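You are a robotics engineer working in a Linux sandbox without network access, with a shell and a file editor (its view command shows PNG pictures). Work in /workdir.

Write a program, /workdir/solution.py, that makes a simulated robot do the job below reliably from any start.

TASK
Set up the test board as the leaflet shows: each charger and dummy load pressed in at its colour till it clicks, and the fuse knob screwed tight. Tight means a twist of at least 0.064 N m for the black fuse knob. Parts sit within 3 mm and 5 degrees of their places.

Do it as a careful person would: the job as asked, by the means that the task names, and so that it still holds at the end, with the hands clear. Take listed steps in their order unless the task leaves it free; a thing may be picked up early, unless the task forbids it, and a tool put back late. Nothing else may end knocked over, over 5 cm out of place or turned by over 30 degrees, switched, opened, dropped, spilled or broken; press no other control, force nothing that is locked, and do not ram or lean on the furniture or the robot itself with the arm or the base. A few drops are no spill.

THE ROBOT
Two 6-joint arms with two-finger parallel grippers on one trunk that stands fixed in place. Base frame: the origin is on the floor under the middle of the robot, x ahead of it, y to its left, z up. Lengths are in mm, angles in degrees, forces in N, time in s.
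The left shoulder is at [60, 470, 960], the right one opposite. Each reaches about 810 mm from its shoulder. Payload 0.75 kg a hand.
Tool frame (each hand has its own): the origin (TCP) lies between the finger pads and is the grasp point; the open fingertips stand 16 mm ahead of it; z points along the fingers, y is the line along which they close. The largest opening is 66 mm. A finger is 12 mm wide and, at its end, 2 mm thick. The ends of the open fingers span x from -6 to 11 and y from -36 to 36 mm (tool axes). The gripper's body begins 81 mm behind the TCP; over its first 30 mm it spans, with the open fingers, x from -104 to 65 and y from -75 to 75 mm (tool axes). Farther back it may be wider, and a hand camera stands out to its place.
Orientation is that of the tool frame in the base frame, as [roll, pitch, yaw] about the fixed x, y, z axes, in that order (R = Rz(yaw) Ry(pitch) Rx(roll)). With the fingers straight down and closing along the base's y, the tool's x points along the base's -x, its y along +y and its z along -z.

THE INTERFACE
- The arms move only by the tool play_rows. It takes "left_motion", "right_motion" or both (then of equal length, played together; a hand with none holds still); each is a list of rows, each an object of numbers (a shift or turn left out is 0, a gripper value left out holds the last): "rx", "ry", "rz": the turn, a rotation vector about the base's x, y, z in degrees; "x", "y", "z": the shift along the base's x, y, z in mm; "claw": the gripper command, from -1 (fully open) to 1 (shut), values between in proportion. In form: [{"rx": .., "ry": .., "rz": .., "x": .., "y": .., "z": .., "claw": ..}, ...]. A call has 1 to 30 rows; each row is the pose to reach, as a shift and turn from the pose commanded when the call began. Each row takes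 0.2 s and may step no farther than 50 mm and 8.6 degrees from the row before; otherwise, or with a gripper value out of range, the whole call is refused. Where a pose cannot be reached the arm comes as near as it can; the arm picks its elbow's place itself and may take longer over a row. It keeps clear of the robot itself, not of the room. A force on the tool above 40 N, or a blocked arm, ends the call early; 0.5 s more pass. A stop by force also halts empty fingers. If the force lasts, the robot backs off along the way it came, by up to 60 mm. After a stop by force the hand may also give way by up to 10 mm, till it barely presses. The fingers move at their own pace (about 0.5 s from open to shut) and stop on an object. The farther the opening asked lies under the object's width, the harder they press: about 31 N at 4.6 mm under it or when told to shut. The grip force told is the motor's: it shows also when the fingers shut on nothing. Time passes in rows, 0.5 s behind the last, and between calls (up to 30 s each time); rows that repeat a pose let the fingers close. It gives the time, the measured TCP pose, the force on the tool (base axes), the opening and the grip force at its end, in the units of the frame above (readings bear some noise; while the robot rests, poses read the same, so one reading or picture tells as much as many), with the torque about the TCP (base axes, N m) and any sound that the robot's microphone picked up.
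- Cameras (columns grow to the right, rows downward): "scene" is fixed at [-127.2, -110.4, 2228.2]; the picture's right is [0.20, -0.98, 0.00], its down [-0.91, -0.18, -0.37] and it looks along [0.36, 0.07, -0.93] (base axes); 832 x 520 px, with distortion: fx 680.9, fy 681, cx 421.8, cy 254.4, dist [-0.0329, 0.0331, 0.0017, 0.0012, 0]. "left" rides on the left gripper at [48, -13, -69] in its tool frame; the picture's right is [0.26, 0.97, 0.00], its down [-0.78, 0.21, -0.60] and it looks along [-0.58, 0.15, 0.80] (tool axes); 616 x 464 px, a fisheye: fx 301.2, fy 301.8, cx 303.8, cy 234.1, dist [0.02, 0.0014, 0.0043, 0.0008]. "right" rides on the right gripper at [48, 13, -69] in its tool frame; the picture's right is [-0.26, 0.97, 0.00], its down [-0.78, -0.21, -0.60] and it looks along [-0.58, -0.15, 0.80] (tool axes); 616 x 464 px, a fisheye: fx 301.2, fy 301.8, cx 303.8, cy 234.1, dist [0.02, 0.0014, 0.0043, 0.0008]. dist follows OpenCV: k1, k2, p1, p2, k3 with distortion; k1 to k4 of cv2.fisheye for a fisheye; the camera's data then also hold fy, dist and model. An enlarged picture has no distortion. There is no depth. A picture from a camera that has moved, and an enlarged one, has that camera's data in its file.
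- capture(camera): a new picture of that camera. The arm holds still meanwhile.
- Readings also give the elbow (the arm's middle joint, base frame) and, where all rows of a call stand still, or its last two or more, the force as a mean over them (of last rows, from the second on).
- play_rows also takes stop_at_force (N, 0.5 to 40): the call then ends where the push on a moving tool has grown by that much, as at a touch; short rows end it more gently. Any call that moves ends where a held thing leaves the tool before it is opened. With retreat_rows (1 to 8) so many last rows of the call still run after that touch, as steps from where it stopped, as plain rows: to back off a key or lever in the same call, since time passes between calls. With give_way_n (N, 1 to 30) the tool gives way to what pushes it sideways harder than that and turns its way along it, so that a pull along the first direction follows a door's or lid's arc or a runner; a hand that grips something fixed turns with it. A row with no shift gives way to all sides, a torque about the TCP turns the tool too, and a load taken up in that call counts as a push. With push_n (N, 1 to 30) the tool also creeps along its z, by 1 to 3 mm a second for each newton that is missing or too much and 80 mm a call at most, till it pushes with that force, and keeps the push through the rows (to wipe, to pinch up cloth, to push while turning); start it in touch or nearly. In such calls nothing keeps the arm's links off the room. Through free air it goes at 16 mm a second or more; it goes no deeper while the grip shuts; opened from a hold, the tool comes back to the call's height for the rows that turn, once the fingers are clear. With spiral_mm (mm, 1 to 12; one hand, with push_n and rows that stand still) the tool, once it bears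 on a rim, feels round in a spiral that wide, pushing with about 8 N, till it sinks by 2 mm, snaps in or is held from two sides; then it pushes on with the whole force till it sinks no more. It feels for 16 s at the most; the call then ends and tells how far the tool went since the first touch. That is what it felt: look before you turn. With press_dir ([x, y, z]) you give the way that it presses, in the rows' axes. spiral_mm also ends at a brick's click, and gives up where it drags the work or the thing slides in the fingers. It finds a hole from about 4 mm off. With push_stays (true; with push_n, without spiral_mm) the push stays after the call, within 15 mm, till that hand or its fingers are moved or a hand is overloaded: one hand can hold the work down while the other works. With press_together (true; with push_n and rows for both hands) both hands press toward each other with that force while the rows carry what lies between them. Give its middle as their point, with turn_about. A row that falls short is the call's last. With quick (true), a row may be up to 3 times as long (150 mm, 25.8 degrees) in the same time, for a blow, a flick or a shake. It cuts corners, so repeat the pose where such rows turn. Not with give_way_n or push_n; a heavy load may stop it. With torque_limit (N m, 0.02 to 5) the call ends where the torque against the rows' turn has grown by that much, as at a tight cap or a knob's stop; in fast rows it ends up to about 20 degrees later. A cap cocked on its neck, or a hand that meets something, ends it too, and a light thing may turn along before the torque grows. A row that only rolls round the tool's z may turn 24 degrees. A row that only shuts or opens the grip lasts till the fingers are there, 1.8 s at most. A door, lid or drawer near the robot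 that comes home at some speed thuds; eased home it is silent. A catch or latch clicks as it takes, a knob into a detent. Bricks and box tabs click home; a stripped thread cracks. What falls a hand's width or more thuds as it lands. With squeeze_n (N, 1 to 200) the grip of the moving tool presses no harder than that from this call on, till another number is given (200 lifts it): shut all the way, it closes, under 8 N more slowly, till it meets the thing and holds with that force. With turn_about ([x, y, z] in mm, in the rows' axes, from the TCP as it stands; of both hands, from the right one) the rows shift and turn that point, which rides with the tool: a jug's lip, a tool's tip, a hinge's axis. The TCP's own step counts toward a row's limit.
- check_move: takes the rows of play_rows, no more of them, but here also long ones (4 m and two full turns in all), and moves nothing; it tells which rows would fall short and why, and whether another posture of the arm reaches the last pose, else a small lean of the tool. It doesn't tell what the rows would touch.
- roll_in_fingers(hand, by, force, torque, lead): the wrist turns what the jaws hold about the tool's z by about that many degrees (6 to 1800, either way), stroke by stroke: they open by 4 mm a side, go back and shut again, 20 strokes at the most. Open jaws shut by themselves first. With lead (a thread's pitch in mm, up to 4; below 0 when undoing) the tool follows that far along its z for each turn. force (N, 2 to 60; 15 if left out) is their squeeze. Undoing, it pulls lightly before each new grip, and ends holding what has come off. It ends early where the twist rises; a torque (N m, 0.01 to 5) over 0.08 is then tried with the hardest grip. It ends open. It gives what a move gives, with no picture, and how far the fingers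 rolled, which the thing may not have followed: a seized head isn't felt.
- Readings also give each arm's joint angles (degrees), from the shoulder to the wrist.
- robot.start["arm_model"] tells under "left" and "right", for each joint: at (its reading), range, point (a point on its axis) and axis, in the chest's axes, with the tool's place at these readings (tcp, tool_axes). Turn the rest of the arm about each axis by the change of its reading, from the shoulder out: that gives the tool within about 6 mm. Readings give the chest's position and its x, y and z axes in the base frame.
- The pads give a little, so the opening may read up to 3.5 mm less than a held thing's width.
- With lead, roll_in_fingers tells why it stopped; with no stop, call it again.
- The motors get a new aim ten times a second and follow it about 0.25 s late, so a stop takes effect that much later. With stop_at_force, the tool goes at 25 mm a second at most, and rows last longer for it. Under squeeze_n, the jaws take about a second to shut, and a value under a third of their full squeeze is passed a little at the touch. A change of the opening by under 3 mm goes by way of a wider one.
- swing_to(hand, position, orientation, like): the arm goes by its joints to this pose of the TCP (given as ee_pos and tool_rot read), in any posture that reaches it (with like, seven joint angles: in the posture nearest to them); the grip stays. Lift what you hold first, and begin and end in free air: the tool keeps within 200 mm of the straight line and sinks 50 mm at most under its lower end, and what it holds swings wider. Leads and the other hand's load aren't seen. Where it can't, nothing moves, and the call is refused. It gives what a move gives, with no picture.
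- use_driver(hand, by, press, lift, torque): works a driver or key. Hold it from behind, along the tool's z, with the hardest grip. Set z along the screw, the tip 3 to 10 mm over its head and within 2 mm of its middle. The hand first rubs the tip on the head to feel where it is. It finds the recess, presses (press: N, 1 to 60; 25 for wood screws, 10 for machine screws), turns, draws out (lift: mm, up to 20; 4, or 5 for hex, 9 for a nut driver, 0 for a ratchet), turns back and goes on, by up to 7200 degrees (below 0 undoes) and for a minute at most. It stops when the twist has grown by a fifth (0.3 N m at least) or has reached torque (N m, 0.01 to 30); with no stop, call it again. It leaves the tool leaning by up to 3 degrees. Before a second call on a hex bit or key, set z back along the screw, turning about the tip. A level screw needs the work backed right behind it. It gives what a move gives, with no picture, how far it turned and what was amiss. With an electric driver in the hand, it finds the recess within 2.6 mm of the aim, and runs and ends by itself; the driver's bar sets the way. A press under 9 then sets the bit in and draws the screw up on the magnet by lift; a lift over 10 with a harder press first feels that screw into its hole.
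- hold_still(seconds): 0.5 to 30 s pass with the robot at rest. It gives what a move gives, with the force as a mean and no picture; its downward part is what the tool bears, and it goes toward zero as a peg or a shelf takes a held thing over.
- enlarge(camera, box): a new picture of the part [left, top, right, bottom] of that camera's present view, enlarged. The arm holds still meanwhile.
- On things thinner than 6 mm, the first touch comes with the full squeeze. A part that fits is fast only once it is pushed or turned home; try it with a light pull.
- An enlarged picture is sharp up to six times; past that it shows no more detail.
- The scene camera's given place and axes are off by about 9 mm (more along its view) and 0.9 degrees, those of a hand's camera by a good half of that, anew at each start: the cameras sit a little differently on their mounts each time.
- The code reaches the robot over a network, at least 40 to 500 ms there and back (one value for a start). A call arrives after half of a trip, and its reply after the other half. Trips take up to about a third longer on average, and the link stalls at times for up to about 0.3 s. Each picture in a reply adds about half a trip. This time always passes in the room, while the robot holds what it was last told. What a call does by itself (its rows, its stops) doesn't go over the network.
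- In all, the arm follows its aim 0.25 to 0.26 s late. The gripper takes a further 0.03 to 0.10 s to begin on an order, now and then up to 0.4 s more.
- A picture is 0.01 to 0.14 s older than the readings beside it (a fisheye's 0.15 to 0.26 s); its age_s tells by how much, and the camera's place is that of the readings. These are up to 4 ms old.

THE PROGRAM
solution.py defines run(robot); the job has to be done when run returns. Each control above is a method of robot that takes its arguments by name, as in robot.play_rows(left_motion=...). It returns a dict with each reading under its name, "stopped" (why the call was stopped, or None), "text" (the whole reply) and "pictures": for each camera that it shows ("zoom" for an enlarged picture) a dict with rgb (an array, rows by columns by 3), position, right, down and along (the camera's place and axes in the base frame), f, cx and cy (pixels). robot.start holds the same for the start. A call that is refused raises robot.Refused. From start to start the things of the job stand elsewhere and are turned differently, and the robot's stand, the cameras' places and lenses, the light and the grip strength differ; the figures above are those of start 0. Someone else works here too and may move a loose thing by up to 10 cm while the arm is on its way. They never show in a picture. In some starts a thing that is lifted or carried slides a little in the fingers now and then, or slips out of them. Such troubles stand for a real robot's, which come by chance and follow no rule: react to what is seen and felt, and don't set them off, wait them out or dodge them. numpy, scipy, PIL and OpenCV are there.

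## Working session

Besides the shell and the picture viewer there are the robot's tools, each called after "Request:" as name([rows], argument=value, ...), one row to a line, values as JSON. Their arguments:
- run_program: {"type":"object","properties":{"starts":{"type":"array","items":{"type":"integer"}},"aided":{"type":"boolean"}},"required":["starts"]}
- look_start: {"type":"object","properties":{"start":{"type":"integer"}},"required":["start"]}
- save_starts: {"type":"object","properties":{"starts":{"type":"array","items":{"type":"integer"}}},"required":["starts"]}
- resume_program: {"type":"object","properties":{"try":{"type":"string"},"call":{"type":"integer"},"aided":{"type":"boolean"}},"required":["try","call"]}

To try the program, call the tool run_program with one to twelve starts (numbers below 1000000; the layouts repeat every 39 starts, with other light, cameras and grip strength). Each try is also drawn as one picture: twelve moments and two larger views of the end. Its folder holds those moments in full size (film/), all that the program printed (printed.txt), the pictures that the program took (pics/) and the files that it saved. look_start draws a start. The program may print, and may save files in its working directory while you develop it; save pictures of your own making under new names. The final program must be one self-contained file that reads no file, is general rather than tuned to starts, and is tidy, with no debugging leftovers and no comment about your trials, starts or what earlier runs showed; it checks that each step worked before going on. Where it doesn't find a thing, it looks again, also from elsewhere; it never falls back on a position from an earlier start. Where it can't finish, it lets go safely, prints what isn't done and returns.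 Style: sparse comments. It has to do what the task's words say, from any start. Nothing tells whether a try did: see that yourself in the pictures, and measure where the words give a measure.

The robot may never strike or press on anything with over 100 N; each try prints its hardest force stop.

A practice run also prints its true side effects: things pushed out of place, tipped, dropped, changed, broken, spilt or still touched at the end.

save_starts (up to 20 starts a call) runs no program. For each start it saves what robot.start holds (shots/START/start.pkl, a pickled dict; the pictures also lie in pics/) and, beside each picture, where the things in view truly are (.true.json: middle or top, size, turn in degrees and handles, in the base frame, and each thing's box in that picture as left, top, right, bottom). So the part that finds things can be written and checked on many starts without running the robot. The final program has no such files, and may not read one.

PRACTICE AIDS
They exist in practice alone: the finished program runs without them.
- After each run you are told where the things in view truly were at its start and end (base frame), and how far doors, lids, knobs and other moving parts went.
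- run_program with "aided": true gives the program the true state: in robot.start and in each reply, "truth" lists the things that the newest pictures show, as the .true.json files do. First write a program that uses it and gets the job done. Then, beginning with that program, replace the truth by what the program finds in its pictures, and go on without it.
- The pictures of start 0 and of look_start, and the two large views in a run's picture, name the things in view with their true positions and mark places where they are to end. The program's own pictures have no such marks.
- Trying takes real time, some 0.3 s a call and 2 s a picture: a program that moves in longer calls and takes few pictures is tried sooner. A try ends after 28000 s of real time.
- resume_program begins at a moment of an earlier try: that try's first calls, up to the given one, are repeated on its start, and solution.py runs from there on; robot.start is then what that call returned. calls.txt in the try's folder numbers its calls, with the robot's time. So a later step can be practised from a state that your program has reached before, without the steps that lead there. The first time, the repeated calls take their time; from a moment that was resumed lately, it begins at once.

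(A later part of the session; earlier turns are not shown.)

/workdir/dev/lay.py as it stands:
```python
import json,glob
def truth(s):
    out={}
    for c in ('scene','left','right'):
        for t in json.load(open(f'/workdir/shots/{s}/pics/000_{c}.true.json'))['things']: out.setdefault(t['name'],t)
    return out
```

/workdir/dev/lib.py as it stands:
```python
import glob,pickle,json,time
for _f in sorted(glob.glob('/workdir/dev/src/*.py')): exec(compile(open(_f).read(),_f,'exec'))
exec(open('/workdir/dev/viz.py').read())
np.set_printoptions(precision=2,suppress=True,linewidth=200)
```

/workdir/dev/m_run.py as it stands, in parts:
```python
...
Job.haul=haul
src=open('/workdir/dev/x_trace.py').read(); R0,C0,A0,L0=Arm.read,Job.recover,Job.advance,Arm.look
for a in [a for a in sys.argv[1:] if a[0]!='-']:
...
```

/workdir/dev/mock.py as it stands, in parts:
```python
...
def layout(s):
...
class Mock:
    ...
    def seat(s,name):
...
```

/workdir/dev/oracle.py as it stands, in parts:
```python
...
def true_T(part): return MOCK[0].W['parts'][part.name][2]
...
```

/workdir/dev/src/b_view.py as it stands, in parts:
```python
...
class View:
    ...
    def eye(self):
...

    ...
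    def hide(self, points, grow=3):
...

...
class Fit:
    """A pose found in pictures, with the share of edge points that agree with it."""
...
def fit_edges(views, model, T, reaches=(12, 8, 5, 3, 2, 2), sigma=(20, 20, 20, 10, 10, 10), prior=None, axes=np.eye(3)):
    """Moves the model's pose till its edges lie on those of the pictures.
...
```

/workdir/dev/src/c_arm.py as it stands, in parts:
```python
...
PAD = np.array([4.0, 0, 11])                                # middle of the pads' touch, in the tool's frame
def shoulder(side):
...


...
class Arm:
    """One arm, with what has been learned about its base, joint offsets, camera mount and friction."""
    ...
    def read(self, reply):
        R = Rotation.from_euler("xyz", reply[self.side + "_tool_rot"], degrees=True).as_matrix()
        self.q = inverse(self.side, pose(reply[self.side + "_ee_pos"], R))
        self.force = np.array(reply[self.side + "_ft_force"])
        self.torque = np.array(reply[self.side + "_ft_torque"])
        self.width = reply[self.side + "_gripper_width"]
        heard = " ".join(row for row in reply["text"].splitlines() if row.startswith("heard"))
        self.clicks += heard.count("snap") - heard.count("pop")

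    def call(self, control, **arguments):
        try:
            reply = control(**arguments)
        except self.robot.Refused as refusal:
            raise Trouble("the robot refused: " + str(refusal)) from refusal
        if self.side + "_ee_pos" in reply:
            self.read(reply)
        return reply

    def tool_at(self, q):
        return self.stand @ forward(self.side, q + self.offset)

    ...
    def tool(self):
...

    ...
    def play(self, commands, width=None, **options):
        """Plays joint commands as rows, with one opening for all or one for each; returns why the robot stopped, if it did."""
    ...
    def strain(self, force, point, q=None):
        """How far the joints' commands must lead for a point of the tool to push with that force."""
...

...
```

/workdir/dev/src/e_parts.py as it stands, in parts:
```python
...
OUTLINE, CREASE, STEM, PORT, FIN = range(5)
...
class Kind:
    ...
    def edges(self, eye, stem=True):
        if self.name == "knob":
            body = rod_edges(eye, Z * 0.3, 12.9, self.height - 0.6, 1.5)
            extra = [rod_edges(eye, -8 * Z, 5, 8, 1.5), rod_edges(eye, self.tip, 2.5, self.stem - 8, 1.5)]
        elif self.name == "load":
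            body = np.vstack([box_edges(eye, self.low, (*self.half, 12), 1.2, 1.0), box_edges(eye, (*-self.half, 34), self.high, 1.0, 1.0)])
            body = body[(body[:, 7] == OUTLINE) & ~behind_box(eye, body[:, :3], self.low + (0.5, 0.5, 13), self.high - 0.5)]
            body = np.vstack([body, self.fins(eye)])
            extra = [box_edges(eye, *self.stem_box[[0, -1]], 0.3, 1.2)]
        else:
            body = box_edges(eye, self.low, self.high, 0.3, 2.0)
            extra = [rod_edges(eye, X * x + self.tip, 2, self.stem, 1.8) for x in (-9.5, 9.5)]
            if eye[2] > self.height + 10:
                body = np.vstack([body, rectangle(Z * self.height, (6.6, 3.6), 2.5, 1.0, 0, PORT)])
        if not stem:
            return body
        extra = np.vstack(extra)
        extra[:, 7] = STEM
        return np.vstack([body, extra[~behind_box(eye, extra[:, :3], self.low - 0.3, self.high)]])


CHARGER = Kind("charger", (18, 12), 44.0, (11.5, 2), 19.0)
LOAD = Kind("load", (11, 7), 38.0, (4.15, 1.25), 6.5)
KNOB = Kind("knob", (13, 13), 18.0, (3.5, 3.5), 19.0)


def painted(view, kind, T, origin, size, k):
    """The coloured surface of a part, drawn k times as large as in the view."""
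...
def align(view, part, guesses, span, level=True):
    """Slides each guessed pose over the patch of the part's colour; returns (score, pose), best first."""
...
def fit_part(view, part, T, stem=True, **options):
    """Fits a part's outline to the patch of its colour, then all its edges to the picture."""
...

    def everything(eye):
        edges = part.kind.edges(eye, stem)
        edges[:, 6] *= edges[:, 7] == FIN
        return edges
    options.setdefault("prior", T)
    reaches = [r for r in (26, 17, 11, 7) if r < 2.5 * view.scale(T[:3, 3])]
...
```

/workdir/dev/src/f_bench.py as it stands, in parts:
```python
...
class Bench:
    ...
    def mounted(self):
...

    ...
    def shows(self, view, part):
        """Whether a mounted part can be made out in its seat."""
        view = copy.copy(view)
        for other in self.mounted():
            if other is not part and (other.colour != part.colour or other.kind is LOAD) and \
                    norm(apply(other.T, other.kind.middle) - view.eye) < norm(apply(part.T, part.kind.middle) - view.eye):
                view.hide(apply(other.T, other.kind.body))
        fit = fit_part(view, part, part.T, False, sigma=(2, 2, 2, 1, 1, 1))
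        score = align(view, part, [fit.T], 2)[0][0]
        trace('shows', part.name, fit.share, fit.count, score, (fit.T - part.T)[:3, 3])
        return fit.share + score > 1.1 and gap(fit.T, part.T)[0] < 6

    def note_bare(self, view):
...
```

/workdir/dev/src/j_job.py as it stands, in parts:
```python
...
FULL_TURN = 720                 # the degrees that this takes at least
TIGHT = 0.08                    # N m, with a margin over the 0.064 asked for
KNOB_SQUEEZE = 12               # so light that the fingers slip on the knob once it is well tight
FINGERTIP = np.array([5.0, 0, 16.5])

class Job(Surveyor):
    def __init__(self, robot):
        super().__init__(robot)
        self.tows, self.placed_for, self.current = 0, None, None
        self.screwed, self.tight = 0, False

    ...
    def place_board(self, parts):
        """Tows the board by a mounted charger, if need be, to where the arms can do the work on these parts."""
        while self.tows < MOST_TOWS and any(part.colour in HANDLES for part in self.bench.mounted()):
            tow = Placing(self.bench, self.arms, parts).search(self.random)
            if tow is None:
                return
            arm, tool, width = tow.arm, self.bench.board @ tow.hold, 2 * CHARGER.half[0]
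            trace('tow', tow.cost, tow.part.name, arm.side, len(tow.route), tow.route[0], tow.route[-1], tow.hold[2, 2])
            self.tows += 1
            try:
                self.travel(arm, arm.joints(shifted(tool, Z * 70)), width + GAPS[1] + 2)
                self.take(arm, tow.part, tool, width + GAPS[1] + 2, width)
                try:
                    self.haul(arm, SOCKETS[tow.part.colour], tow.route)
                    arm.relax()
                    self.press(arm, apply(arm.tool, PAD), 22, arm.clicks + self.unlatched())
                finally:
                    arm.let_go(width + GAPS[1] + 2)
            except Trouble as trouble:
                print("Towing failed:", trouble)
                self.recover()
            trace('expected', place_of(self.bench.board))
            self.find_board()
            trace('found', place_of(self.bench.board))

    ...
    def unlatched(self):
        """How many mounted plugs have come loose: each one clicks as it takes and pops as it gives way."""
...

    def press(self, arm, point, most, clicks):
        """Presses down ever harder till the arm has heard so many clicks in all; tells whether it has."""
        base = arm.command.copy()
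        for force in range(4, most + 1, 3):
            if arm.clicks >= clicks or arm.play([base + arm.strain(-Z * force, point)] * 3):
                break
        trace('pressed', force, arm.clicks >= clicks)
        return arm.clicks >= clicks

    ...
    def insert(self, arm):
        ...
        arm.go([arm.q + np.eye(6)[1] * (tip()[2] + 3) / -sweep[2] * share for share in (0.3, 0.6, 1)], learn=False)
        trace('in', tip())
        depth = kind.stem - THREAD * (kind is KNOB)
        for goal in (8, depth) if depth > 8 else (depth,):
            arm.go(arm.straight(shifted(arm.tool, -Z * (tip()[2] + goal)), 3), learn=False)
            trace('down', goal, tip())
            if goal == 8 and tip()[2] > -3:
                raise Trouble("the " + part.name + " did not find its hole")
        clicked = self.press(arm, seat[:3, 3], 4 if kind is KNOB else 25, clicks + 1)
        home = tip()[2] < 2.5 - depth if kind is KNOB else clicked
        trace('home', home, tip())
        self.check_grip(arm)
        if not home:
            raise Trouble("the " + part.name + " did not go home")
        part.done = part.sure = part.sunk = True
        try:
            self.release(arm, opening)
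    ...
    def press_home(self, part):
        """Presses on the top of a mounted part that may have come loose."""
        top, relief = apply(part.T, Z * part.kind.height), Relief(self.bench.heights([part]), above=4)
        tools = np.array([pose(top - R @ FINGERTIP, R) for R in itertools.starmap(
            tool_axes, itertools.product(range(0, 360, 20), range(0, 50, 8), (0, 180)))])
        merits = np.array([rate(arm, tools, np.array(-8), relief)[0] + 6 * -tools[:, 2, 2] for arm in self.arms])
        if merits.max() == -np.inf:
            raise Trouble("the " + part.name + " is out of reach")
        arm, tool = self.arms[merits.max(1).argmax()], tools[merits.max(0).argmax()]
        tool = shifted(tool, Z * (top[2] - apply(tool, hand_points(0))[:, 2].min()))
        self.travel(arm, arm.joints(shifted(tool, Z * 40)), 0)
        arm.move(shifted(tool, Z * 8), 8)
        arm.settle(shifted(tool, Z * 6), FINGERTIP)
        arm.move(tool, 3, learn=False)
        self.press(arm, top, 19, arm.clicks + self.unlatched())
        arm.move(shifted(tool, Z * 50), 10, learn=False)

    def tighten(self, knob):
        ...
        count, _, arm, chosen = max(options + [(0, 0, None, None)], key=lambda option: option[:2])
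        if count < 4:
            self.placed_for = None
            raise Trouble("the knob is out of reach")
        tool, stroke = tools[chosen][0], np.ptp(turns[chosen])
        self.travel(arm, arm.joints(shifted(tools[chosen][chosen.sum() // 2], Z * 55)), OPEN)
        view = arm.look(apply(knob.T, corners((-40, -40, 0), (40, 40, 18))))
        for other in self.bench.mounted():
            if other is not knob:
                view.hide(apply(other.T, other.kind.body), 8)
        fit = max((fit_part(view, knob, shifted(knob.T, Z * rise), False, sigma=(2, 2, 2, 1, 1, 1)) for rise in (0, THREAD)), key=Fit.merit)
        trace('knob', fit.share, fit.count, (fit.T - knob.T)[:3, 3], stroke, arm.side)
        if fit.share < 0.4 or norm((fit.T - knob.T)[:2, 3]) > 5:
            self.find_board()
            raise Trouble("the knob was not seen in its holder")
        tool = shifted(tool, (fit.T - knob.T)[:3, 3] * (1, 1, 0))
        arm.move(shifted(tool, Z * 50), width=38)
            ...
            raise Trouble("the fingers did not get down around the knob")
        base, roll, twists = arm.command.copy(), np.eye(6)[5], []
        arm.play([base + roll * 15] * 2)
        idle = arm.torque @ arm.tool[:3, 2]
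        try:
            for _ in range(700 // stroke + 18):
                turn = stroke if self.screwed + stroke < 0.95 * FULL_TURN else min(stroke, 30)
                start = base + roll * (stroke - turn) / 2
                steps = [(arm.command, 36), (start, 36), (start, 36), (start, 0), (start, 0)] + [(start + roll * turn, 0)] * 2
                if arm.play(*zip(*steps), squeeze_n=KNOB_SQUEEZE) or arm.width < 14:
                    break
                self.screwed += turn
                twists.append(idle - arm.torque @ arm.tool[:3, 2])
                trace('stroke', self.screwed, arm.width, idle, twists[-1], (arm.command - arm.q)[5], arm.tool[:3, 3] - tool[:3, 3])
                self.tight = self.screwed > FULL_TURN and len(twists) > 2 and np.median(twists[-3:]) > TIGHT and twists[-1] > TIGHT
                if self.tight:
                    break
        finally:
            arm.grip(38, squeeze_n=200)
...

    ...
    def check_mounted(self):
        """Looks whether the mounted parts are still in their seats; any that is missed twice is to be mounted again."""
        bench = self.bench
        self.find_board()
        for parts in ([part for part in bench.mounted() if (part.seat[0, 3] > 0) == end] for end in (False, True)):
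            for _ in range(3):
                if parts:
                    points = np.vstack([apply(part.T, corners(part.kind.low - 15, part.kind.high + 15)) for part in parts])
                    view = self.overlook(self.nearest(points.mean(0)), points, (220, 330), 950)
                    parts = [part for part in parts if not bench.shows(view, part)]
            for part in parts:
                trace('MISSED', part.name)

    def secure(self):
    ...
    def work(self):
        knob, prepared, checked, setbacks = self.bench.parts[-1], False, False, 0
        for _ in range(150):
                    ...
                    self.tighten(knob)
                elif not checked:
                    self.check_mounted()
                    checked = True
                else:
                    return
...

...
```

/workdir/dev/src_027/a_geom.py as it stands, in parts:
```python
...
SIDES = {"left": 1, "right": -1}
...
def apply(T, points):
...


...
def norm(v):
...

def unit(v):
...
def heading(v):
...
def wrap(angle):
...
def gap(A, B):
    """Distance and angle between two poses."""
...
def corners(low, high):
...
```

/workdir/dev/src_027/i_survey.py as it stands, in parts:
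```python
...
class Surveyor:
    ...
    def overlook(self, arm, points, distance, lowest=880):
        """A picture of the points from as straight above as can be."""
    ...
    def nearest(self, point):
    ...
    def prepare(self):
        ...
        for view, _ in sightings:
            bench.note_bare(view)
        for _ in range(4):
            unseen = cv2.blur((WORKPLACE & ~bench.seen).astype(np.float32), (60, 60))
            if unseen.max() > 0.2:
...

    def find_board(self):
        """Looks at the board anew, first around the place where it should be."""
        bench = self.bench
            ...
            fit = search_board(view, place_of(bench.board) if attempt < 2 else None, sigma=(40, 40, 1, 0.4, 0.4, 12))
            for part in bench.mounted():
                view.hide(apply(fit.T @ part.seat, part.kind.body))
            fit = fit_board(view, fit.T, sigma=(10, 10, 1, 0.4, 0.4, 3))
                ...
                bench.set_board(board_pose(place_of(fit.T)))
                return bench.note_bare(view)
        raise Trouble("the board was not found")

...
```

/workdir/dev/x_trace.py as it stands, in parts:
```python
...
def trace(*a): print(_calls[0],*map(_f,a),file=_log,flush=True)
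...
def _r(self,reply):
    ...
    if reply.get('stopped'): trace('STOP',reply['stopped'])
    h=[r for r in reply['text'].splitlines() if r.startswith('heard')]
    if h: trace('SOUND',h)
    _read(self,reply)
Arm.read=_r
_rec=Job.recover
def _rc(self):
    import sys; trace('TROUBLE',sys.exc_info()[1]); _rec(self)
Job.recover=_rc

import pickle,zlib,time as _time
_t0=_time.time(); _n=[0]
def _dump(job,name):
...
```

```bash
cd /workdir/dev; python3 - <<'EOF'
def sub(p,pairs):
    s=open(p).read()
    for a,b in pairs:
        assert s.count(a)==1,(p,a,s.count(a))
        s=s.replace(a,b)
    open(p,'w').write(s)
sub('src/c_arm.py',[('''        heard = " ".join(row for row in reply["text"].splitlines() if row.startswith("heard"))
        self.clicks += heard.count("snap") - heard.count("pop")
''',''),
('''            self.read(reply)
        return reply
''','''            self.read(reply)
        heard = " ".join(row for row in reply["text"].splitlines() if row.startswith("heard"))
        self.clicks += heard.count("snap") - heard.count("pop")
        return reply
''')])
sub('src/j_job.py',[
('''TIGHT = 0.08                    # N m, with a margin over the 0.064 asked for
''','''TIGHT = 0.075                   # N m over the twist of the free-running knob; 0.064 is asked for
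'''),
('self.screwed, self.tight = 0, False','self.screwed, self.twists, self.tight = 0, [], False'),
('''                    self.press(arm, apply(arm.tool, PAD), 22, arm.clicks + self.unlatched())
''','''                    back = unit(tow.route[-2] - tow.route[-1]) * 0.5
                    self.press(arm, apply(arm.tool, PAD), (18, 26), arm.clicks + self.unlatched(), back - Z)
'''),
('''    def press(self, arm, point, most, clicks):
        """Presses down ever harder till the arm has heard so many clicks in all; tells whether it has."""
        base = arm.command.copy()
        for force in range(4, most + 1, 3):
            if arm.clicks >= clicks or arm.play([base + arm.strain(-Z * force, point)] * 3):
                break
''','''    def press(self, arm, point, forces, clicks, way=-Z):
        """Presses with the least of the forces, then harder till the arm has heard so many clicks in all; tells whether it has."""
        base, ramp = arm.command.copy(), list(np.arange(0, forces[0], 2.5)[1:])
        for force in range(forces[0], forces[1] + 1, 4):
            if arm.play([base + arm.strain(way * f, point) for f in ramp + [force] * 3]) or arm.clicks >= clicks:
                break
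            ramp = []
'''),
('clicked = self.press(arm, seat[:3, 3], 4 if kind is KNOB else 25, clicks + 1)','clicked = self.press(arm, seat[:3, 3], PUSHES[kind], clicks + 1)'),
('self.press(arm, top, 19, arm.clicks + self.unlatched())','self.press(arm, top, (13, 21), arm.clicks + self.unlatched())'),
('''FINGERTIP = np''','''PUSHES = {CHARGER: (13, 25), LOAD: (9, 21), KNOB: (4, 4)}       # N, at least and at most
FINGERTIP = np'''),
('''        base, roll, twists = arm.command.copy(), np.eye(6)[5], []
        arm.play([base + roll * 15] * 2)
        idle = arm.torque @ arm.tool[:3, 2]
        try:
            for _ in range(700 // stroke + 18):
                turn = stroke if self.screwed + stroke < 0.95 * FULL_TURN else min(stroke, 30)
''','''        base, roll = arm.command.copy(), np.eye(6)[5]
        try:
            for _ in range(max(FULL_TURN - self.screwed, 0) // stroke + 14):
                turn = stroke if self.screwed + stroke < FULL_TURN else min(stroke, 30)
'''),
('''                if arm.play(*zip(*steps), squeeze_n=KNOB_SQUEEZE) or arm.width < 14:
                    break
                self.screwed += turn
                twists.append(idle - arm.torque @ arm.tool[:3, 2])
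                trace('stroke', self.screwed, arm.width, idle, twists[-1], (arm.command - arm.q)[5], arm.tool[:3, 3] - tool[:3, 3])
                self.tight = self.screwed > FULL_TURN and len(twists) > 2 and np.median(twists[-3:]) > TIGHT and twists[-1] > TIGHT
                if self.tight:
                    break
''','''                if arm.play(*zip(*steps), squeeze_n=KNOB_SQUEEZE + 4 * (self.screwed > 1.4 * FULL_TURN)) or arm.width < 21:
                    break
                self.screwed += turn
                self.twists.append((self.screwed, -arm.torque @ arm.tool[:3, 2]))
                trace('stroke', self.screwed, arm.width, self.twists[-1][1], (arm.command - arm.q)[5], arm.tool[:3, 3] - tool[:3, 3])
                free, late = ([twist for turned_by, twist in self.twists if (turned_by > FULL_TURN) == after] for after in (False, True))
                self.tight = len(late) >= 4 and np.mean(late[-4:]) > np.median(free) + TIGHT
                if self.tight:
                    break
'''),
('''        """Looks whether the mounted parts are still in their seats; any that is missed twice is to be mounted again."""
        bench = self.bench
        self.find_board()
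        for parts in ([part for part in bench.mounted() if (part.seat[0, 3] > 0) == end] for end in (False, True)):
            for _ in range(3):
                if parts:
                    points = np.vstack([apply(part.T, corners(part.kind.low - 15, part.kind.high + 15)) for part in parts])
                    view = self.overlook(self.nearest(points.mean(0)), points, (220, 330), 950)
                    parts = [part for part in parts if not bench.shows(view, part)]
            for part in parts:
                trace('MISSED', part.name)
''','''        """Looks whether the plugs are still in their seats; any that is missed in several views is to be mounted again."""
        bench, view = self.bench, self.find_board()
        doubtful = [part for part in bench.mounted()[::-1] if part.kind is not KNOB and not bench.shows(view, part)]
        for part in doubtful:
            points = apply(part.T, corners(part.kind.low - 30, part.kind.high + 30))
            if not any(bench.shows(self.overlook(self.nearest(part.T[:3, 3]), points, (far, far + 80), 950), part) for far in (220, 300)):
                print("The", part.name, "has left its seat.")
                part.done, part.sure, part.leads = False, False, []
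                self.arms[0].clicks += min(self.unlatched(), 0)
'''),
('''                elif not checked:
                    self.check_mounted()
                    checked = True
''','''                elif checked != self.bench.mounted():
                    checked = self.bench.mounted()
                    self.check_mounted()
'''),
('self.bench.parts[-1], False, False, 0','self.bench.parts[-1], False, [], 0'),
('''            if other is not knob:''','''            if other is not knob:'''),
])
sub('src/i_survey.py',[('''                return bench.note_bare(view)
''','''                bench.note_bare(view)
                return seen
'''),
('''            for part in bench.mounted():
                view.hide(apply(fit.T @ part.seat''','''            seen = copy.copy(view)
            for part in bench.mounted():
                view.hide(apply(fit.T @ part.seat'''),
('first around the place where it should be."""','first around the place where it should be; returns the view."""')])
sub('src/f_bench.py',[('''        fit = fit_part(view, part, part.T, False, sigma=(2, 2, 2, 1, 1, 1))
        score = align(view, part, [fit.T], 2)[0][0]
        trace('shows', part.name, fit.share, fit.count, score, (fit.T - part.T)[:3, 3])
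        return fit.share + score > 1.1 and gap(fit.T, part.T)[0] < 6
''','''        fit = fit_edges([view], lambda eye: part.kind.plain_edges(eye, False), part.T, (5, 3, 2, 2), (1.2, 1.2, 0.6, 1, 1, 1))
        trace('shows', part.name, fit.share, fit.count, (fit.T - part.T)[:3, 3])
        return fit.share > 0.58 and fit.count > 25
''')])
sub('src/e_parts.py',[('''    def everything(eye):
        edges = part.kind.edges(eye, stem)
        edges[:, 6] *= edges[:, 7] == FIN
        return edges
''','''    def everything(eye):
        return part.kind.plain_edges(eye, stem)
'''),
('''self.low - 0.3, self.high)]])

''','''self.low - 0.3, self.high)]])

    def plain_edges(self, eye, stem):
        """The edges as they show against any background."""
        edges = self.edges(eye, stem)
        edges[:, 6] *= edges[:, 7] == FIN
        return edges

''')])
sub('x_trace.py',[('''    h=[r for r in reply['text'].splitlines() if r.startswith('heard')]
    if h: trace('SOUND',h)
''',''),('''Arm.read=_r
''','''Arm.read=_r
_call=Arm.call
def _c(self,control,**k):
    reply=_call(self,control,**k); h=[r for r in reply['text'].splitlines() if r.startswith('heard')]
    if h: trace('SOUND',h)
    return reply
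Arm.call=_c
''')])
EOF
cat mock.py oracle.py m_run.py m_all.sh
```

```text
exec(open('/workdir/dev/lay.py').read())
PAINT=dict(bench=(150,98,22),block=(150,125,100),grey=(60,75,95),white=(170,190,212),red=(170,30,36),green=(20,130,55),blue=(20,60,200),yellow=(170,155,22),black=(24,28,33),metal=(190,200,210),fin=(120,90,30),wall=(100,115,135))
def layout(s):
    t=truth(s); out={}
    for k in range(s,1000,39):
        if k!=s and glob.glob(f'/workdir/shots/{k}'): t={**truth(k),**t}
    if 'blue dummy load' not in t: t['blue dummy load']=dict(t['green dummy load'],centre=list(np.array(t['green dummy load']['centre'])+np.array(t['red dummy load']['centre'])-t['yellow dummy load']['centre']))
    b=t['test board']; out['board']=board_pose((*b['centre'][:2],b['yaw']))
    yaw=t['green dummy load']['yaw']; g,y=np.array(t['green dummy load']['centre']),np.array(t['yellow dummy load']['centre'])
    out['blocks']=[flat_pose(*((g+y)/2)[:2],776,yaw)]
    cb=t['charger block']; out['blocks'].append(flat_pose(*cb['centre'][:2],776,cb['yaw']))
    sh=np.array(t['charger block']['centre'][:2])
    out['roll']=flat_pose(*t['packing tape roll']['centre'][:2],798,0) if 'packing tape roll' in t else None
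    out['parts']={}
    for n,o in t.items():
        K=CHARGER if n.endswith(' charger') else LOAD if 'dummy' in n else KNOB if 'knob' in n else None
        if K is None: continue
        R=rot(Z*o['yaw']); c=np.array(o['centre'],float)
        if o['tilt']:
            R=R@(rot(Y*o['tilt']) if abs(c[2]-768)<1.5 and K is CHARGER else rot(X*o['tilt']*(1 if o['tilt']!=90 or (s+len(n))%2 else -1)))
        out['parts'][n.split()[0]+' '+K.name]=[K,n.split()[0],pose(c-R@(Z*(K.height-K.stem)/2),R)]
    return out
def ground_of(s,W):
    import os; f=f'/workdir/dev/cache_g{s}.npy'
    if os.path.exists(f): return np.load(f)
    st=pickle.load(open(f'/workdir/shots/{s}/start.pkl','rb')); v=View(st['pictures']['scene']); B=W['board']
    fit=fit_board(v,B,True,sigma=(40,40,10,.7,.7,10))
    if fit.share>.6 and gap(fit.T,B)[0]<45: v.T=B@inv(fit.T)@v.T
    m=v.material('bench').astype(np.uint8)
    for P in [apply(B,BOARD_BOX)]+[apply(T,BLOCK_BOX) for T in W['blocks']]+[apply(T,K.hull) for K,c,T in W['parts'].values()]: m|=cv2.dilate(v.mask(P),disc(4))
    g=sample(m,v.project(GRID))>0; x,y=GRID[...,0],GRID[...,1]
    g=cv2.morphologyEx(g.astype(np.uint8),cv2.MORPH_CLOSE,disc(3))>0
    left=W['blocks'][1][1,3]; ys=GRID[0,:,1][g[(x[:,0]>260)&(x[:,0]<700)].mean(0)>.25]; lo=max(ys.min(),-660); hi=min(max(ys.max(),600),lo+1200)
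    front=250 if W['blocks'][1][0,3]>590 else 200
    back=np.array([GRID[np.nonzero(g[:,j])[0].max(),0,0] if g[:,j].any() else 0 for j in range(g.shape[1])]); back=np.maximum(ndimage.median_filter(back,15),610)
    g=(x>front)&(x<back)&(y>lo)&(y<hi); np.save(f,g); return g
class Refused(Exception): pass
class Mock:
    Refused=Refused
    def __init__(s,lay,seed=0,events=()):
        s.rng=np.random.default_rng(seed+lay); s.W=layout(lay); s.ground=ground_of(lay,s.W); s.lay=lay
        st=pickle.load(open(f'/workdir/shots/{lay}/start.pkl','rb')); s.start=st; s.q={}; s.cmd={}; s.w={}; s.off={}; s.cam={}; s.hold={}; s.time=0; s.calls=0; s.pics=0; s.snapped=set(); s.turn=0; s.hits=[]; s.events=dict(events); s.squeeze=200; s.carried=0
        for side in SIDES:
            R=Rotation.from_euler('xyz',st[side+'_tool_rot'],degrees=True).as_matrix(); T=pose(st[side+'_ee_pos'],R)
            s.q[side]=inverse(side,T); s.cmd[side]=s.q[side].copy(); s.w[side]=66.; s.hold[side]=None
            s.off[side]=s.rng.normal(size=6)*(1.5,.2,.2,2,2,2); s.cam[side]=(inv(T)@View(st['pictures'][side]).T,pose(s.rng.normal(size=3)*3,rot(s.rng.normal(size=3)*.2)))
        s.heard=[]; s.twist=0
        back=~s.ground&(GRID[...,0]>600)&(GRID[...,1]<600); d=ndimage.distance_transform_edt(back)*CELL; s.tops=back*(750+np.where(GRID[...,1]<0,np.minimum(1.7*d,250),np.maximum(90*(d>4),np.minimum(1.2*d,200))))
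    def tool(s,side): return forward(side,s.q[side]+s.off[side])
    def reply(s,stopped=None):
        s.calls+=1; r=dict(stopped=stopped,time_s=s.time,text=('heard: '+' '.join(s.heard)) if s.heard else '',pictures={}); s.heard=[]
        for side in SIDES:
            T=forward(side,s.q[side]); r[side+'_ee_pos']=T[:3,3].round(1).tolist(); r[side+'_tool_rot']=Rotation.from_matrix(T[:3,:3]).as_euler('xyz',degrees=True).round(1).tolist()
            r[side+'_ft_force']=[0,0,0]; r[side+'_ft_torque']=[0,0,s.twist]; r[side+'_gripper_width']=s.w[side]-(1 if s.hold[side] else 0); r[side+'_grip_force']=0
        return r
    def swing_to(s,hand,position,orientation,like=None):
        s.cmd[hand]=s.q[hand].copy(); return s.reply()
    def hold_still(s,seconds): return s.reply()
    def seat(s,name):
        K,c,T=s.W['parts'][name]; B=s.W['board']
        return B@pose(FUSE if K is KNOB else SOCKETS[c]+Z*44*(K is LOAD))
    def check(s,side):
        s.tool_now=s.tool(side)
        if s.tool_now[2,3]>1010: return
        pts=apply(s.tool_now,np.vstack([(FINGER_POINTS+Y*s.w[side]/2)*(1,k,1) for k in(1,-1)]+[BODY_POINTS*(.94,.94,1)])); h=s.hold[side]
        if h: K,c,T=s.W['parts'][h[0]]; pts=np.vstack([pts,apply(T,shell(K.low+1.5,K.high-1.5,9))])
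        if pts[:,2].min()<750: s.hits.append('table')
        if (pts[:,2]<s.tops[cells(pts)]).any(): s.hits.append('clutter')
        things=[(n,T,K.low*(.75 if K is KNOB else 1),K.high*((.75,.75,1) if K is KNOB else 1)) for n,(K,c,T) in s.W['parts'].items() if not h or n!=h[0]]+[('block',T,*BLOCK_BOX[[0,-1]]) for T in s.W['blocks']]
        if s.w[side]>3 or h: things.append(('board',s.W['board'],*BOARD_BOX[[0,-1]]))
        for n,T,lo,hi in things:
            if norm(T[:3,3]-s.tool_now[:3,3])>(300 if n in('block','board') else 170): continue
            p=apply(inv(T),pts)
            if np.all((p>lo+.7)&(p<hi-.7),1).any(): s.hits.append(n)
    def drop(s,side,scatter=0):
        name=s.hold[side][0]; s.hold[side]=None; K,c,T=s.W['parts'][name]
        if scatter:
            for _ in range(500):
                p=T[:2,3]+s.rng.normal(size=2)*(scatter+_); t=Bench(); t.board,t.blocks,t.roll=s.W['board'],s.W['blocks'],s.W['roll']
                for P in t.parts: P.T=s.W['parts'][P.name][2] if P.name!=name else None
                t.bare=s.ground
                if Relief(t.heights(),(44,)).room(pose((*p,755)),np.zeros((1,3))): break
            R=rot(Z*s.rng.uniform(0,360))@rot(X*90); s.W['parts'][name][2]=pose(np.r_[p,750+K.half[1]]-R@K.middle,R)
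        elif gap(T,s.seat(name))[0]>8: s.W['parts'][name][2]=shifted(T,Z*(750-apply(T,K.hull)[:,2].min()))
    def step(s,side,cmd,claw):
        old=s.q[side]; s.cmd[side]=cmd; out=norm((chain(side,cmd)[1]-shoulder(side))[:2])/400-1
        aim=cmd+np.array([0,.68*out+.5,.3,0,0,0]); f=FRICTION*(1,1+.6*out,1,1,1,1); q=np.clip(old,aim-f,aim+f); q=q+(q!=old)*s.rng.normal(size=6)*.03
        s.q[side]=q; h=s.hold[side]
        if h:
            K,c,T0=s.W['parts'][h[0]]; T=s.tool(side)@h[1]; S=s.seat(h[0]); e=inv(S)@T; inside=K.stem-(inv(S)@T0)[2,3]>2 and norm((inv(S)@T0)[:2,3])<3
            if K is KNOB and inside and abs(q[5]-old[5])>2:
                s.turn+=q[5]-old[5]; s.twist=.15 if s.turn>735 else .01; s.turn=min(s.turn,736); s.W['parts'][h[0]][2]=shifted(S,Z*4*(1-s.turn/736)); h[1]=inv(s.tool(side))@s.W['parts'][h[0]][2]
            else:
                if norm(e[:2,3])<20 and e[2,3]<K.stem:
                    p0,p1=apply(inv(S)@T0,K.tip),apply(e,K.tip); ok=inside or norm((p0+(p1-p0)*np.clip(p0[2]/max(p0[2]-p1[2],1e-6),0,1))[:2])<(2 if K is KNOB else 1.4); floor=(4*(1-s.turn/736) if K is KNOB else 0) if ok else K.stem
                    if ok and e[2,3]<-6 and K is not KNOB and h[0] not in s.snapped: s.snapped.add(h[0]); s.heard.append('snap')
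                    if ok: yaw=heading(e[:3,0]); T=S@flat_pose(0,0,max(e[2,3],floor),yaw if K is KNOB else 180*round(yaw/180))
                    else: T=shifted(T,Z*(floor-e[2,3]))
                    s.q[side]=inverse(side,T@inv(h[1]))-s.off[side]
                s.W['parts'][h[0]][2]=T; s.carried+=1
                if s.events.get(s.carried)=='slip': s.drop(side,40); return 'the held thing has left the hand'
                if s.events.get(s.carried)=='slide': h[1]=turned(shifted(h[1],Z*2),Y*12,PAD)
        if claw is not None:
            w=(1-claw)/2*66
            if h and w>s.w[side]+1: s.drop(side)
            elif h: w=s.w[side]
            elif w<s.w[side]:
                for n,(K,c,T) in s.W['parts'].items():
                    H=inv(s.tool(side))@T; p=apply(inv(H),PAD); k=np.abs(H[1,:3]).argmax()
                    if np.all((p>K.low-1)&(p<K.high+1)) and w<(K.high-K.low)[k]:
                        w=(K.high-K.low)[k]; y=unit(H[1,:3]*(1,1,0)) @ H[:3,:3].T if K is KNOB else H[:3,k]*np.sign(H[1,k]); H=turned(H,turn_onto(y,Y),PAD); H[1,3]-=apply(H,K.middle)[1]; s.hold[side]=[n,H]
            s.w[side]=w
        s.check(side)
    def play_rows(s,left_motion=None,right_motion=None,**o):
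        M={k:m for k,m in (('left',left_motion),('right',right_motion)) if m}; T0={k:forward(k,s.cmd[k]) for k in M}; s.twist=0
        for i in range(len(left_motion or right_motion)):
            s.time+=.2
            for k,m in M.items():
                r=m[i]; T=pose(T0[k][:3,3]+(r['x'],r['y'],r['z']),rot([r['rx'],r['ry'],r['rz']])@T0[k][:3,:3]); d,a=gap(T,forward(k,s.cmd[k]))
                if d>50 or a>(24 if d<.01 else 8.6) or len(m)>30: raise Refused('row too long')
                stop=s.step(k,inverse(k,T),r.get('claw'))
                if stop: return s.reply(stop)
        s.time+=.8; return s.reply()
    def enlarge(s,camera,box):
        s.pics+=1; lens=s.start['pictures'][camera]; l,t,r,b=box; k=min(616/(r-l),464/(b-t)); size=np.array([616,616]); l,r=(l+r)/2-max(r-l,b-t)/2,(l+r)/2+max(r-l,b-t)/2
        d=(np.array([l+r,t+b])/2-(lens['cx'],lens['cy']))/lens['f']; R=rot(np.degrees(np.r_[-d[1],d[0],0]))
        told=s.cam[camera][0]@pose(R=R); f=size[0]/2/np.tan((r-l)/2/lens['f'])
        def pic(T,rgb,m=1): return dict(rgb=rgb,f=f*m,cx=size[0]*m/2-.5,cy=size[1]*m/2-.5,position=T[:3,3],right=T[:3,0],down=T[:3,1],along=T[:3,2])
        v=View(pic(s.tool(camera)@s.cam[camera][1]@told,np.zeros((size[1]*2,size[0]*2,3),np.uint8),2)); im=s.render(v,camera)
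        im=cv2.resize(im,tuple(size),interpolation=cv2.INTER_AREA); im=np.clip(cv2.GaussianBlur(im,(0,0),.6)+s.rng.normal(size=im.shape)*1.5,0,255).astype(np.uint8)
        out=s.reply(); out['pictures']['zoom']=pic(forward(camera,s.q[camera])@told,im); s.last=im; return out
    def render(s,v,side):
        u=np.stack(np.meshgrid(np.arange(0,v.size[0],2),np.arange(0,v.size[1],2)),-1); rays=np.dstack([(u-v.centre)/v.f,np.ones(u.shape[:2])])@v.T[:3,:3].T
        p=v.eye+rays*((750-v.eye[2])/np.minimum(rays[...,2:],-1e-3)); im=np.where(s.ground[cells(p)][...,None],PAINT['bench'],PAINT['wall']).astype(np.uint8); im=cv2.resize(im,tuple(v.size))
        def poly(P,c,k=1):
            P=P[(P-v.eye)@v.T[:3,2]>3]
            if len(P)>2: cv2.fillConvexPoly(im,np.round(v.outline(P)*8).astype(np.int32),tuple(float(a*k) for a in PAINT[c]),shift=3)
        def box(T,lo,hi,c):
            C=corners(lo,hi); e=apply(inv(T),v.eye)
            for k in range(3):
                for b,sg in ((lo,-1),(hi,1)):
                    if (e[k]-b[k])*sg>0: poly(apply(T,C[C[:,k]==b[k]]),c,.72+.28*T[2,k]*sg+.08*T[0,k]*sg)
        def rod(T,foot,r,l,c):
            A=[apply(T,circle(np.array(foot)+Z*z,r,28)[:,:3]) for z in(0,l)]; poly(np.vstack(A),c,.7); e=apply(inv(T),v.eye)[2]-foot[2]
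            if e>l or e<0: poly(A[int(e>l)],c)
        flat=lambda T,c,h,col:poly(apply(T,corners(c-(*h,0),c+(*h,0))),col); dot=lambda T,c,r,col:poly(apply(T,circle(c,r,20)[:,:3]),col)
        def board(B):
            box(B,*BOARD_BOX[[0,-1]],'grey'); dot(B,FUSE,15.8,'black')
            for c,k in SOCKETS.items(): flat(B,k-.11*Y,(24.26,20.3),'white'); flat(B,k-36.13*Y,(24.49,7.5),c); dot(B,k-9.5*X,3.15,'black'); dot(B,k+9.5*X,3.15,'black')
        def part(K,c,T):
            e=apply(inv(T),v.eye); z=T[2,3]; sunk=T[2,2]>.95 and apply(T,K.tip)[2]<775 and z>772 or T[2,2]>.95 and gap(T,s.seat(c+' '+K.name))[0]<5
            def stem():
                if sunk: return
                if K is CHARGER: [rod(T,X*x+K.tip,2,19,'metal') for x in(-9.5,9.5)]
                elif K is LOAD: box(T,*K.stem_box[[0,-1]],'metal')
                else: rod(T,K.tip,2.5,11,'metal'); rod(T,-8*Z,5,8,'fin')
            if e[2]>0: stem()
            if K is KNOB: rod(T,Z*0,13,18,c)
            elif K is CHARGER:
                box(T,K.low,K.high,c)
                if e[2]>44: flat(T,Z*44,(6.6,3.3),'grey')
            else:
                L=[(0,12,c),(34,38,c)]+[(z-.7,z+.7,'fin') for z in range(15,32,4)]; box(T,np.array([-9,-5,12.]),np.array([9,5,34.]),'black')
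                for a,b,col in sorted(L,key=lambda l:-abs(l[0]-e[2])): box(T,np.r_[-K.half,a],np.r_[K.half,b],col)
            if e[2]<=0: stem()
        items=[(0,lambda T=T:box(T,*BLOCK_BOX[[0,-1]],'block'),apply(T,BLOCK_BOX),T,BLOCK_BOX) for T in s.W['blocks']]+[(0,lambda:board(s.W['board']),None,s.W['board'],BOARD_BOX)]
        if s.W['roll'] is not None: R=s.W['roll']; items.append((0,lambda:(rod(R,-48*Z,60,48,'yellow'),dot(R,Z*0,38,'wall'),dot(R,-Z*20,25,'bench')),None,R,corners((-45,-45,-48),(45,45,0))))
        ps=sorted(s.W['parts'].values(),key=lambda p:-norm(apply(p[2],p[0].middle)-v.eye)); under=lambda p:any(behind_box(apply(inv(T),v.eye),apply(inv(T)@p[2],p[0].body*(.9,.9,.8)+Z*3),*b[[0,-1]]).any() for _,_,_,T,b in items)
        for p in ps:
            if under(p): part(*p)
        for it in items: it[1]()
        for p in ps:
            if not under(p): part(*p)
        for k in(1,-1): poly(apply(s.tool(side),(FINGER_POINTS+Y*s.w[side]/2)*(1,k,1)),'black',1.3)
        return im
def true_job(r):
    job=Job(r); b=job.bench; W=r.W; b.board,b.blocks,b.roll=W['board'],W['blocks'],W['roll']; b.bare=r.ground.copy(); b.seen[:]=True
    for P in b.parts: P.T=W['parts'][P.name][2]; P.sunk=abs(P.T[2,3]-776)<1.5 and P.T[2,2]>.99; P.sure=True
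    for sd in b.solids(): b.bare|=cv2.dilate(footprint(sd).astype(np.uint8),disc(2))>0
    return job
# perception replaced by the mock's truth plus noise
RNG=np.random.default_rng(0); MOCK=[None]
def noisy(T,p=.4,a=.3): return pose(T[:3,3]+RNG.normal(size=3)*p,rot(RNG.normal(size=3)*a)@T[:3,:3])
def mkfit(T,share=.95,n=300):
    f=Fit(T,np.arange(n)<share*n,np.zeros(n),np.zeros(6)); f.sunk=T[2,2]>.99 and (abs(T[2,3]-776)<1.5 or abs(T[2,3]-795)<1.5); return f
def true_T(part): return MOCK[0].W['parts'][part.name][2]
def shown(view,part): return view.free(view.project(apply(true_T(part),part.kind.shell))).mean()
def _enlarge(s,camera,box):
    s.pics+=1; s.time+=.3; lens=s.start['pictures'][camera]; l,t,r,b=box; h=max(r-l,b-t)/2
    d=(np.array([l+r,t+b])/2-(lens['cx'],lens['cy']))/lens['f']; T=forward(camera,s.q[camera])@s.cam[camera][0]@pose(R=rot(np.degrees(np.r_[-d[1],d[0],0])))
    out=s.reply(); out['pictures']['zoom']=dict(rgb=np.zeros((616,616,3),np.uint8),f=308/np.tan(h/lens['f']),cx=307.5,cy=307.5,position=T[:3,3],right=T[:3,0],down=T[:3,1],along=T[:3,2]); return out
Mock.enlarge=_enlarge
def _leads(self,views,parts):
    out=[]
    for p in parts:
        for v in views:
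            if shown(v,p)>.8:
                f=mkfit(true_T(p)); f.T=noisy(f.T); out.append((1.8,p,f))
    return out
Bench.leads=_leads
def _refine(self,view,part):
    part.sure=shown(view,part)>.3
    if part.sure: part.sunk=mkfit(true_T(part)).sunk; part.T=noisy(true_T(part),.3)
Bench.refine=_refine
def _nb(self,view):
    self.seen[:]=True; self.ground=None; self.bare=MOCK[0].ground.copy()
    for sd in self.solids(): self.bare|=cv2.dilate(footprint(sd).astype(np.uint8),disc(2))>0
Bench.note_bare=_nb
def _fb(self,views): self.blocks=list(MOCK[0].W['blocks']); self.roll=MOCK[0].W['roll']
Bench.find_blocks=_fb; Bench.find_roll=_fb
def search_board(view,near=None,**o): return mkfit(noisy(MOCK[0].W['board'],.2,.03))
def fit_board(view,T,rough=False,**o): return mkfit(noisy(MOCK[0].W['board'],.1,.02))
def white_of(view,T): return np.zeros(3)
def calibrate(arms,sightings,place): return place
def fit_held(view,part,tool,held): return mkfit(noisy(true_T(part),.1,.1))
def fit_part(view,part,T,stem=True,**o): return mkfit(noisy(true_T(part),.1,.05),n=int(150*shown(view,part))+1)
def align(view,part,guesses,span,level=True): return [(.9*(gap(T,true_T(part))[0]<6),T) for T in guesses]
exec(open('lib.py').read()); exec(open('mock.py').read())
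import sys,traceback,os,io,contextlib
ORACLE='-r' not in sys.argv
if ORACLE: exec(open('oracle.py').read())
os.makedirs('/tmp/mk',exist_ok=True); os.chdir('/tmp/mk')
def haul(self,arm,handle,route):
    r=arm.robot; hold=inv(self.bench.board)@arm.tool; r.time+=len(route)*1.2; r.hold[arm.side]=None; n=len(r.hits)
    for p in route[1:]:
        self.bench.set_board(towed(self.bench.board,handle,p)); old=r.W['board']; new=towed(old,handle,apply(old,handle)+p-last if p is not None and 'last' in dir() else apply(old,handle)+p-route[0]); last=p
        new=turned(new,Z*r.rng.normal()*.25,apply(new,handle)); r.W['board']=new
        for P in self.bench.mounted(): r.W['parts'][P.name][2]=new@inv(old)@r.W['parts'][P.name][2]
        arm.follow([arm.joints(self.bench.board@hold)],learn=False); r.time-=1.2
    arm.settle(self.bench.board@hold); r.hits[n:]=[h for h in r.hits[n:] if 'charger' not in h]; r.w[arm.side]=44
Job.haul=haul
src=open('/workdir/dev/x_trace.py').read(); R0,C0,A0,L0=Arm.read,Job.recover,Job.advance,Arm.look
for a in [a for a in sys.argv[1:] if a[0]!='-']:
    s,*ev=a.split(':'); s=int(s); Arm.read,Job.recover,Job.advance,Arm.look=R0,C0,A0,L0; os.makedirs(f'/tmp/mk/{s}',exist_ok=True); os.chdir(f'/tmp/mk/{s}'); os.system('rm -f *.pkl'); exec(src)
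    r=Mock(s,events={int(e[1:]):dict(d='slip',s='slide')[e[0]] for e in ev}); t=time.time(); buf=io.StringIO()
    if ORACLE:
        MOCK[0]=r
        for k in SIDES: r.off[k]*=0; r.cam[k]=(r.cam[k][0],np.eye(4))
    try:
        with contextlib.redirect_stdout(buf): run(r)
    except Exception: traceback.print_exc(limit=-3)
    tr=open('trace.txt').read(); msgs=[l.replace('Trying again: ','').replace('the ','') for l in buf.getvalue().splitlines()]
    print(a,'OK ' if len(r.snapped)==10 and r.turn>735 else 'BAD',f"cpu {time.time()-t:.0f} t {r.time:.0f} pics {r.pics} tows {tr.count('found')} grips {tr.count('gripped')}",{h:r.hits.count(h) for h in set(r.hits)} or '',{m:msgs.count(m) for m in msgs} or '',flush=True)
#!/bin/bash
# m_all.sh ARGS : two mock processes
cd /workdir/dev; export OMP_NUM_THREADS=1 OPENBLAS_NUM_THREADS=1
echo "$@" | tr ' ' '\n' | xargs -P 2 -n 1 python3 m_run.py 2>&1 | sed "s/, 'The board is set up.': 1//; s/{'The board is set up.': 1}//" > /tmp/mk/all.txt; sort -n /tmp/mk/all.txt | cut -c1-330
```

```bash
cd /workdir/dev; python3 - <<'EOF'
s=open('oracle.py').read()
s=s.replace("f=Fit(T,np.arange(n)<share*n,np.zeros(n),np.zeros(6))","f=Fit(T,np.arange(n)<share*n)")
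s+="Bench.shows=lambda self,view,part: gap(true_T(part),part.T)[0]<6\n"
open('oracle.py','w').write(s)
s=open('m_run.py').read()
s=s.replace("R0,C0,A0,L0=Arm.read,Job.recover,Job.advance,Arm.look","R0,C0,A0,L0,K0=Arm.read,Job.recover,Job.advance,Arm.look,Arm.call").replace("Arm.read,Job.recover,Job.advance,Arm.look=R0,C0,A0,L0","Arm.read,Job.recover,Job.advance,Arm.look,Arm.call=R0,C0,A0,L0,K0")
open('m_run.py','w').write(s)
EOF
nproc; time ./m_all.sh 26 34 38 8 29 25; cat top.py t44.py
```

```text
2
8 OK  cpu 52 t 891 pics 63 tows 3 grips 18 {'board': 25, 'green charger': 17} {'there is no way to mount red load': 1, 'seat of red load was not where it should be': 3}
25 OK  cpu 33 t 630 pics 50 tows 0 grips 14  
26 BAD cpu 58 t 663 pics 46 tows 2 grips 13 {'red charger': 15} {'there is no way to mount blue charger': 8, 'Not done: blue charger is not mounted, blue load is not mounted': 1}
29 OK  cpu 47 t 708 pics 52 tows 2 grips 16 {'clutter': 15, 'red charger': 1, 'board': 19, 'table': 10} {'there is no way to mount blue charger': 2}
34 BAD cpu 53 t 528 pics 41 tows 1 grips 11 {'board': 9} {'there is no way to mount blue charger': 8, 'Not done: blue charger is not mounted, blue load is not mounted': 1}
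38 BAD cpu 48 t 550 pics 46 tows 1 grips 13 {'green charger': 15} {'there is no way to mount black knob': 8, 'Not done: black knob is not mounted, knob is not tight': 1}
def topview(bench,boards=(),label=''):
    h=bench.heights(['board']); im=np.where((h>TABLE+3)[...,None],(90,90,90),(200,220,235)).astype(np.uint8); im=cv2.resize(im,None,fx=1,fy=1)
    def px(p): return np.round(((np.asarray(p)[...,:2]-GRID_LOW)/CELL)[...,::-1]).astype(np.int32)
    for T in bench.blocks: cv2.fillConvexPoly(im,cv2.convexHull(px(apply(T,BLOCK_BOX))),(120,150,190))
    C=dict(red=(0,0,255),white=(255,255,255),blue=(255,0,0),yellow=(0,220,220),green=(0,160,0),black=(0,0,0))
    for P in bench.parts:
        if P.T is not None: cv2.fillConvexPoly(im,cv2.convexHull(px(apply(P.T,P.kind.hull))),C[P.colour])
    for k,B in enumerate([bench.board,*boards]):
        cv2.polylines(im,[cv2.convexHull(px(apply(B,BOARD_BOX)))],True,(0,0,0) if k==0 else (200,0,200),2 if k in(0,len(boards)) else 1); cv2.circle(im,tuple(map(int,px(apply(B,FUSE)))),7,(0,0,0) if k==0 else (200,0,200),2)
    for s in SIDES:
        for r in (300,380): cv2.circle(im,tuple(map(int,px(shoulder(s)))),r,(0,140,255) if r==300 else (0,200,0),1)
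    im=np.ascontiguousarray(im[60:440,90:720][::-1,::-1]); cv2.putText(im,str(label),(5,25),0,.9,(255,0,255),2); return im
exec(open('lib.py').read()); exec(open('mock.py').read()); exec(open('top.py').read())
import sys
sheet([topview(true_job(Mock(int(s))).bench,label=s) for s in sys.argv[1:]],3)
real	2m34.670s
user	4m40.198s
sys	0m4.514s
```

```bash
cd /workdir/dev; python3 t44.py 26 34 38 8 29 4; python3 - <<'EOF'
exec(open('lib.py').read()); exec(open('mock.py').read())
for s in range(39):
    W=layout(s); out=[]
    for n,(K,c,T) in W['parts'].items():
        if abs(T[2,2])<.9:
            m=apply(T,K.middle); side=min(SIDES,key=lambda k:norm((m-shoulder(k))[:2])); d=(m-shoulder(side))[:2]
            if norm(d)>640: out.append(f"{n} r={norm(d):.0f} axis {wrap(heading(T[:3,2])-heading(d)):.0f} z={m[2]:.0f}")
    if out: print(s,*out,sep=' | ')
EOF
```

```text
3 | blue charger r=700 axis -83 z=762
4 | blue charger r=701 axis -79 z=762
6 | blue charger r=665 axis 129 z=762
10 | blue charger r=643 axis -111 z=762
11 | blue charger r=641 axis 25 z=762
14 | blue charger r=696 axis 14 z=762
15 | blue charger r=693 axis 49 z=762 | black knob r=670 axis 145 z=763
18 | blue charger r=685 axis -130 z=762
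19 | blue charger r=643 axis -47 z=762
21 | black knob r=686 axis -19 z=763
22 | blue charger r=657 axis 36 z=762
24 | blue charger r=644 axis -63 z=762
26 | blue charger r=721 axis 105 z=762
27 | blue charger r=649 axis -158 z=768
30 | blue charger r=675 axis -108 z=762
33 | blue charger r=706 axis -7 z=762
34 | blue charger r=731 axis -25 z=762
38 | blue charger r=666 axis 164 z=762 | black knob r=691 axis -55 z=763
```

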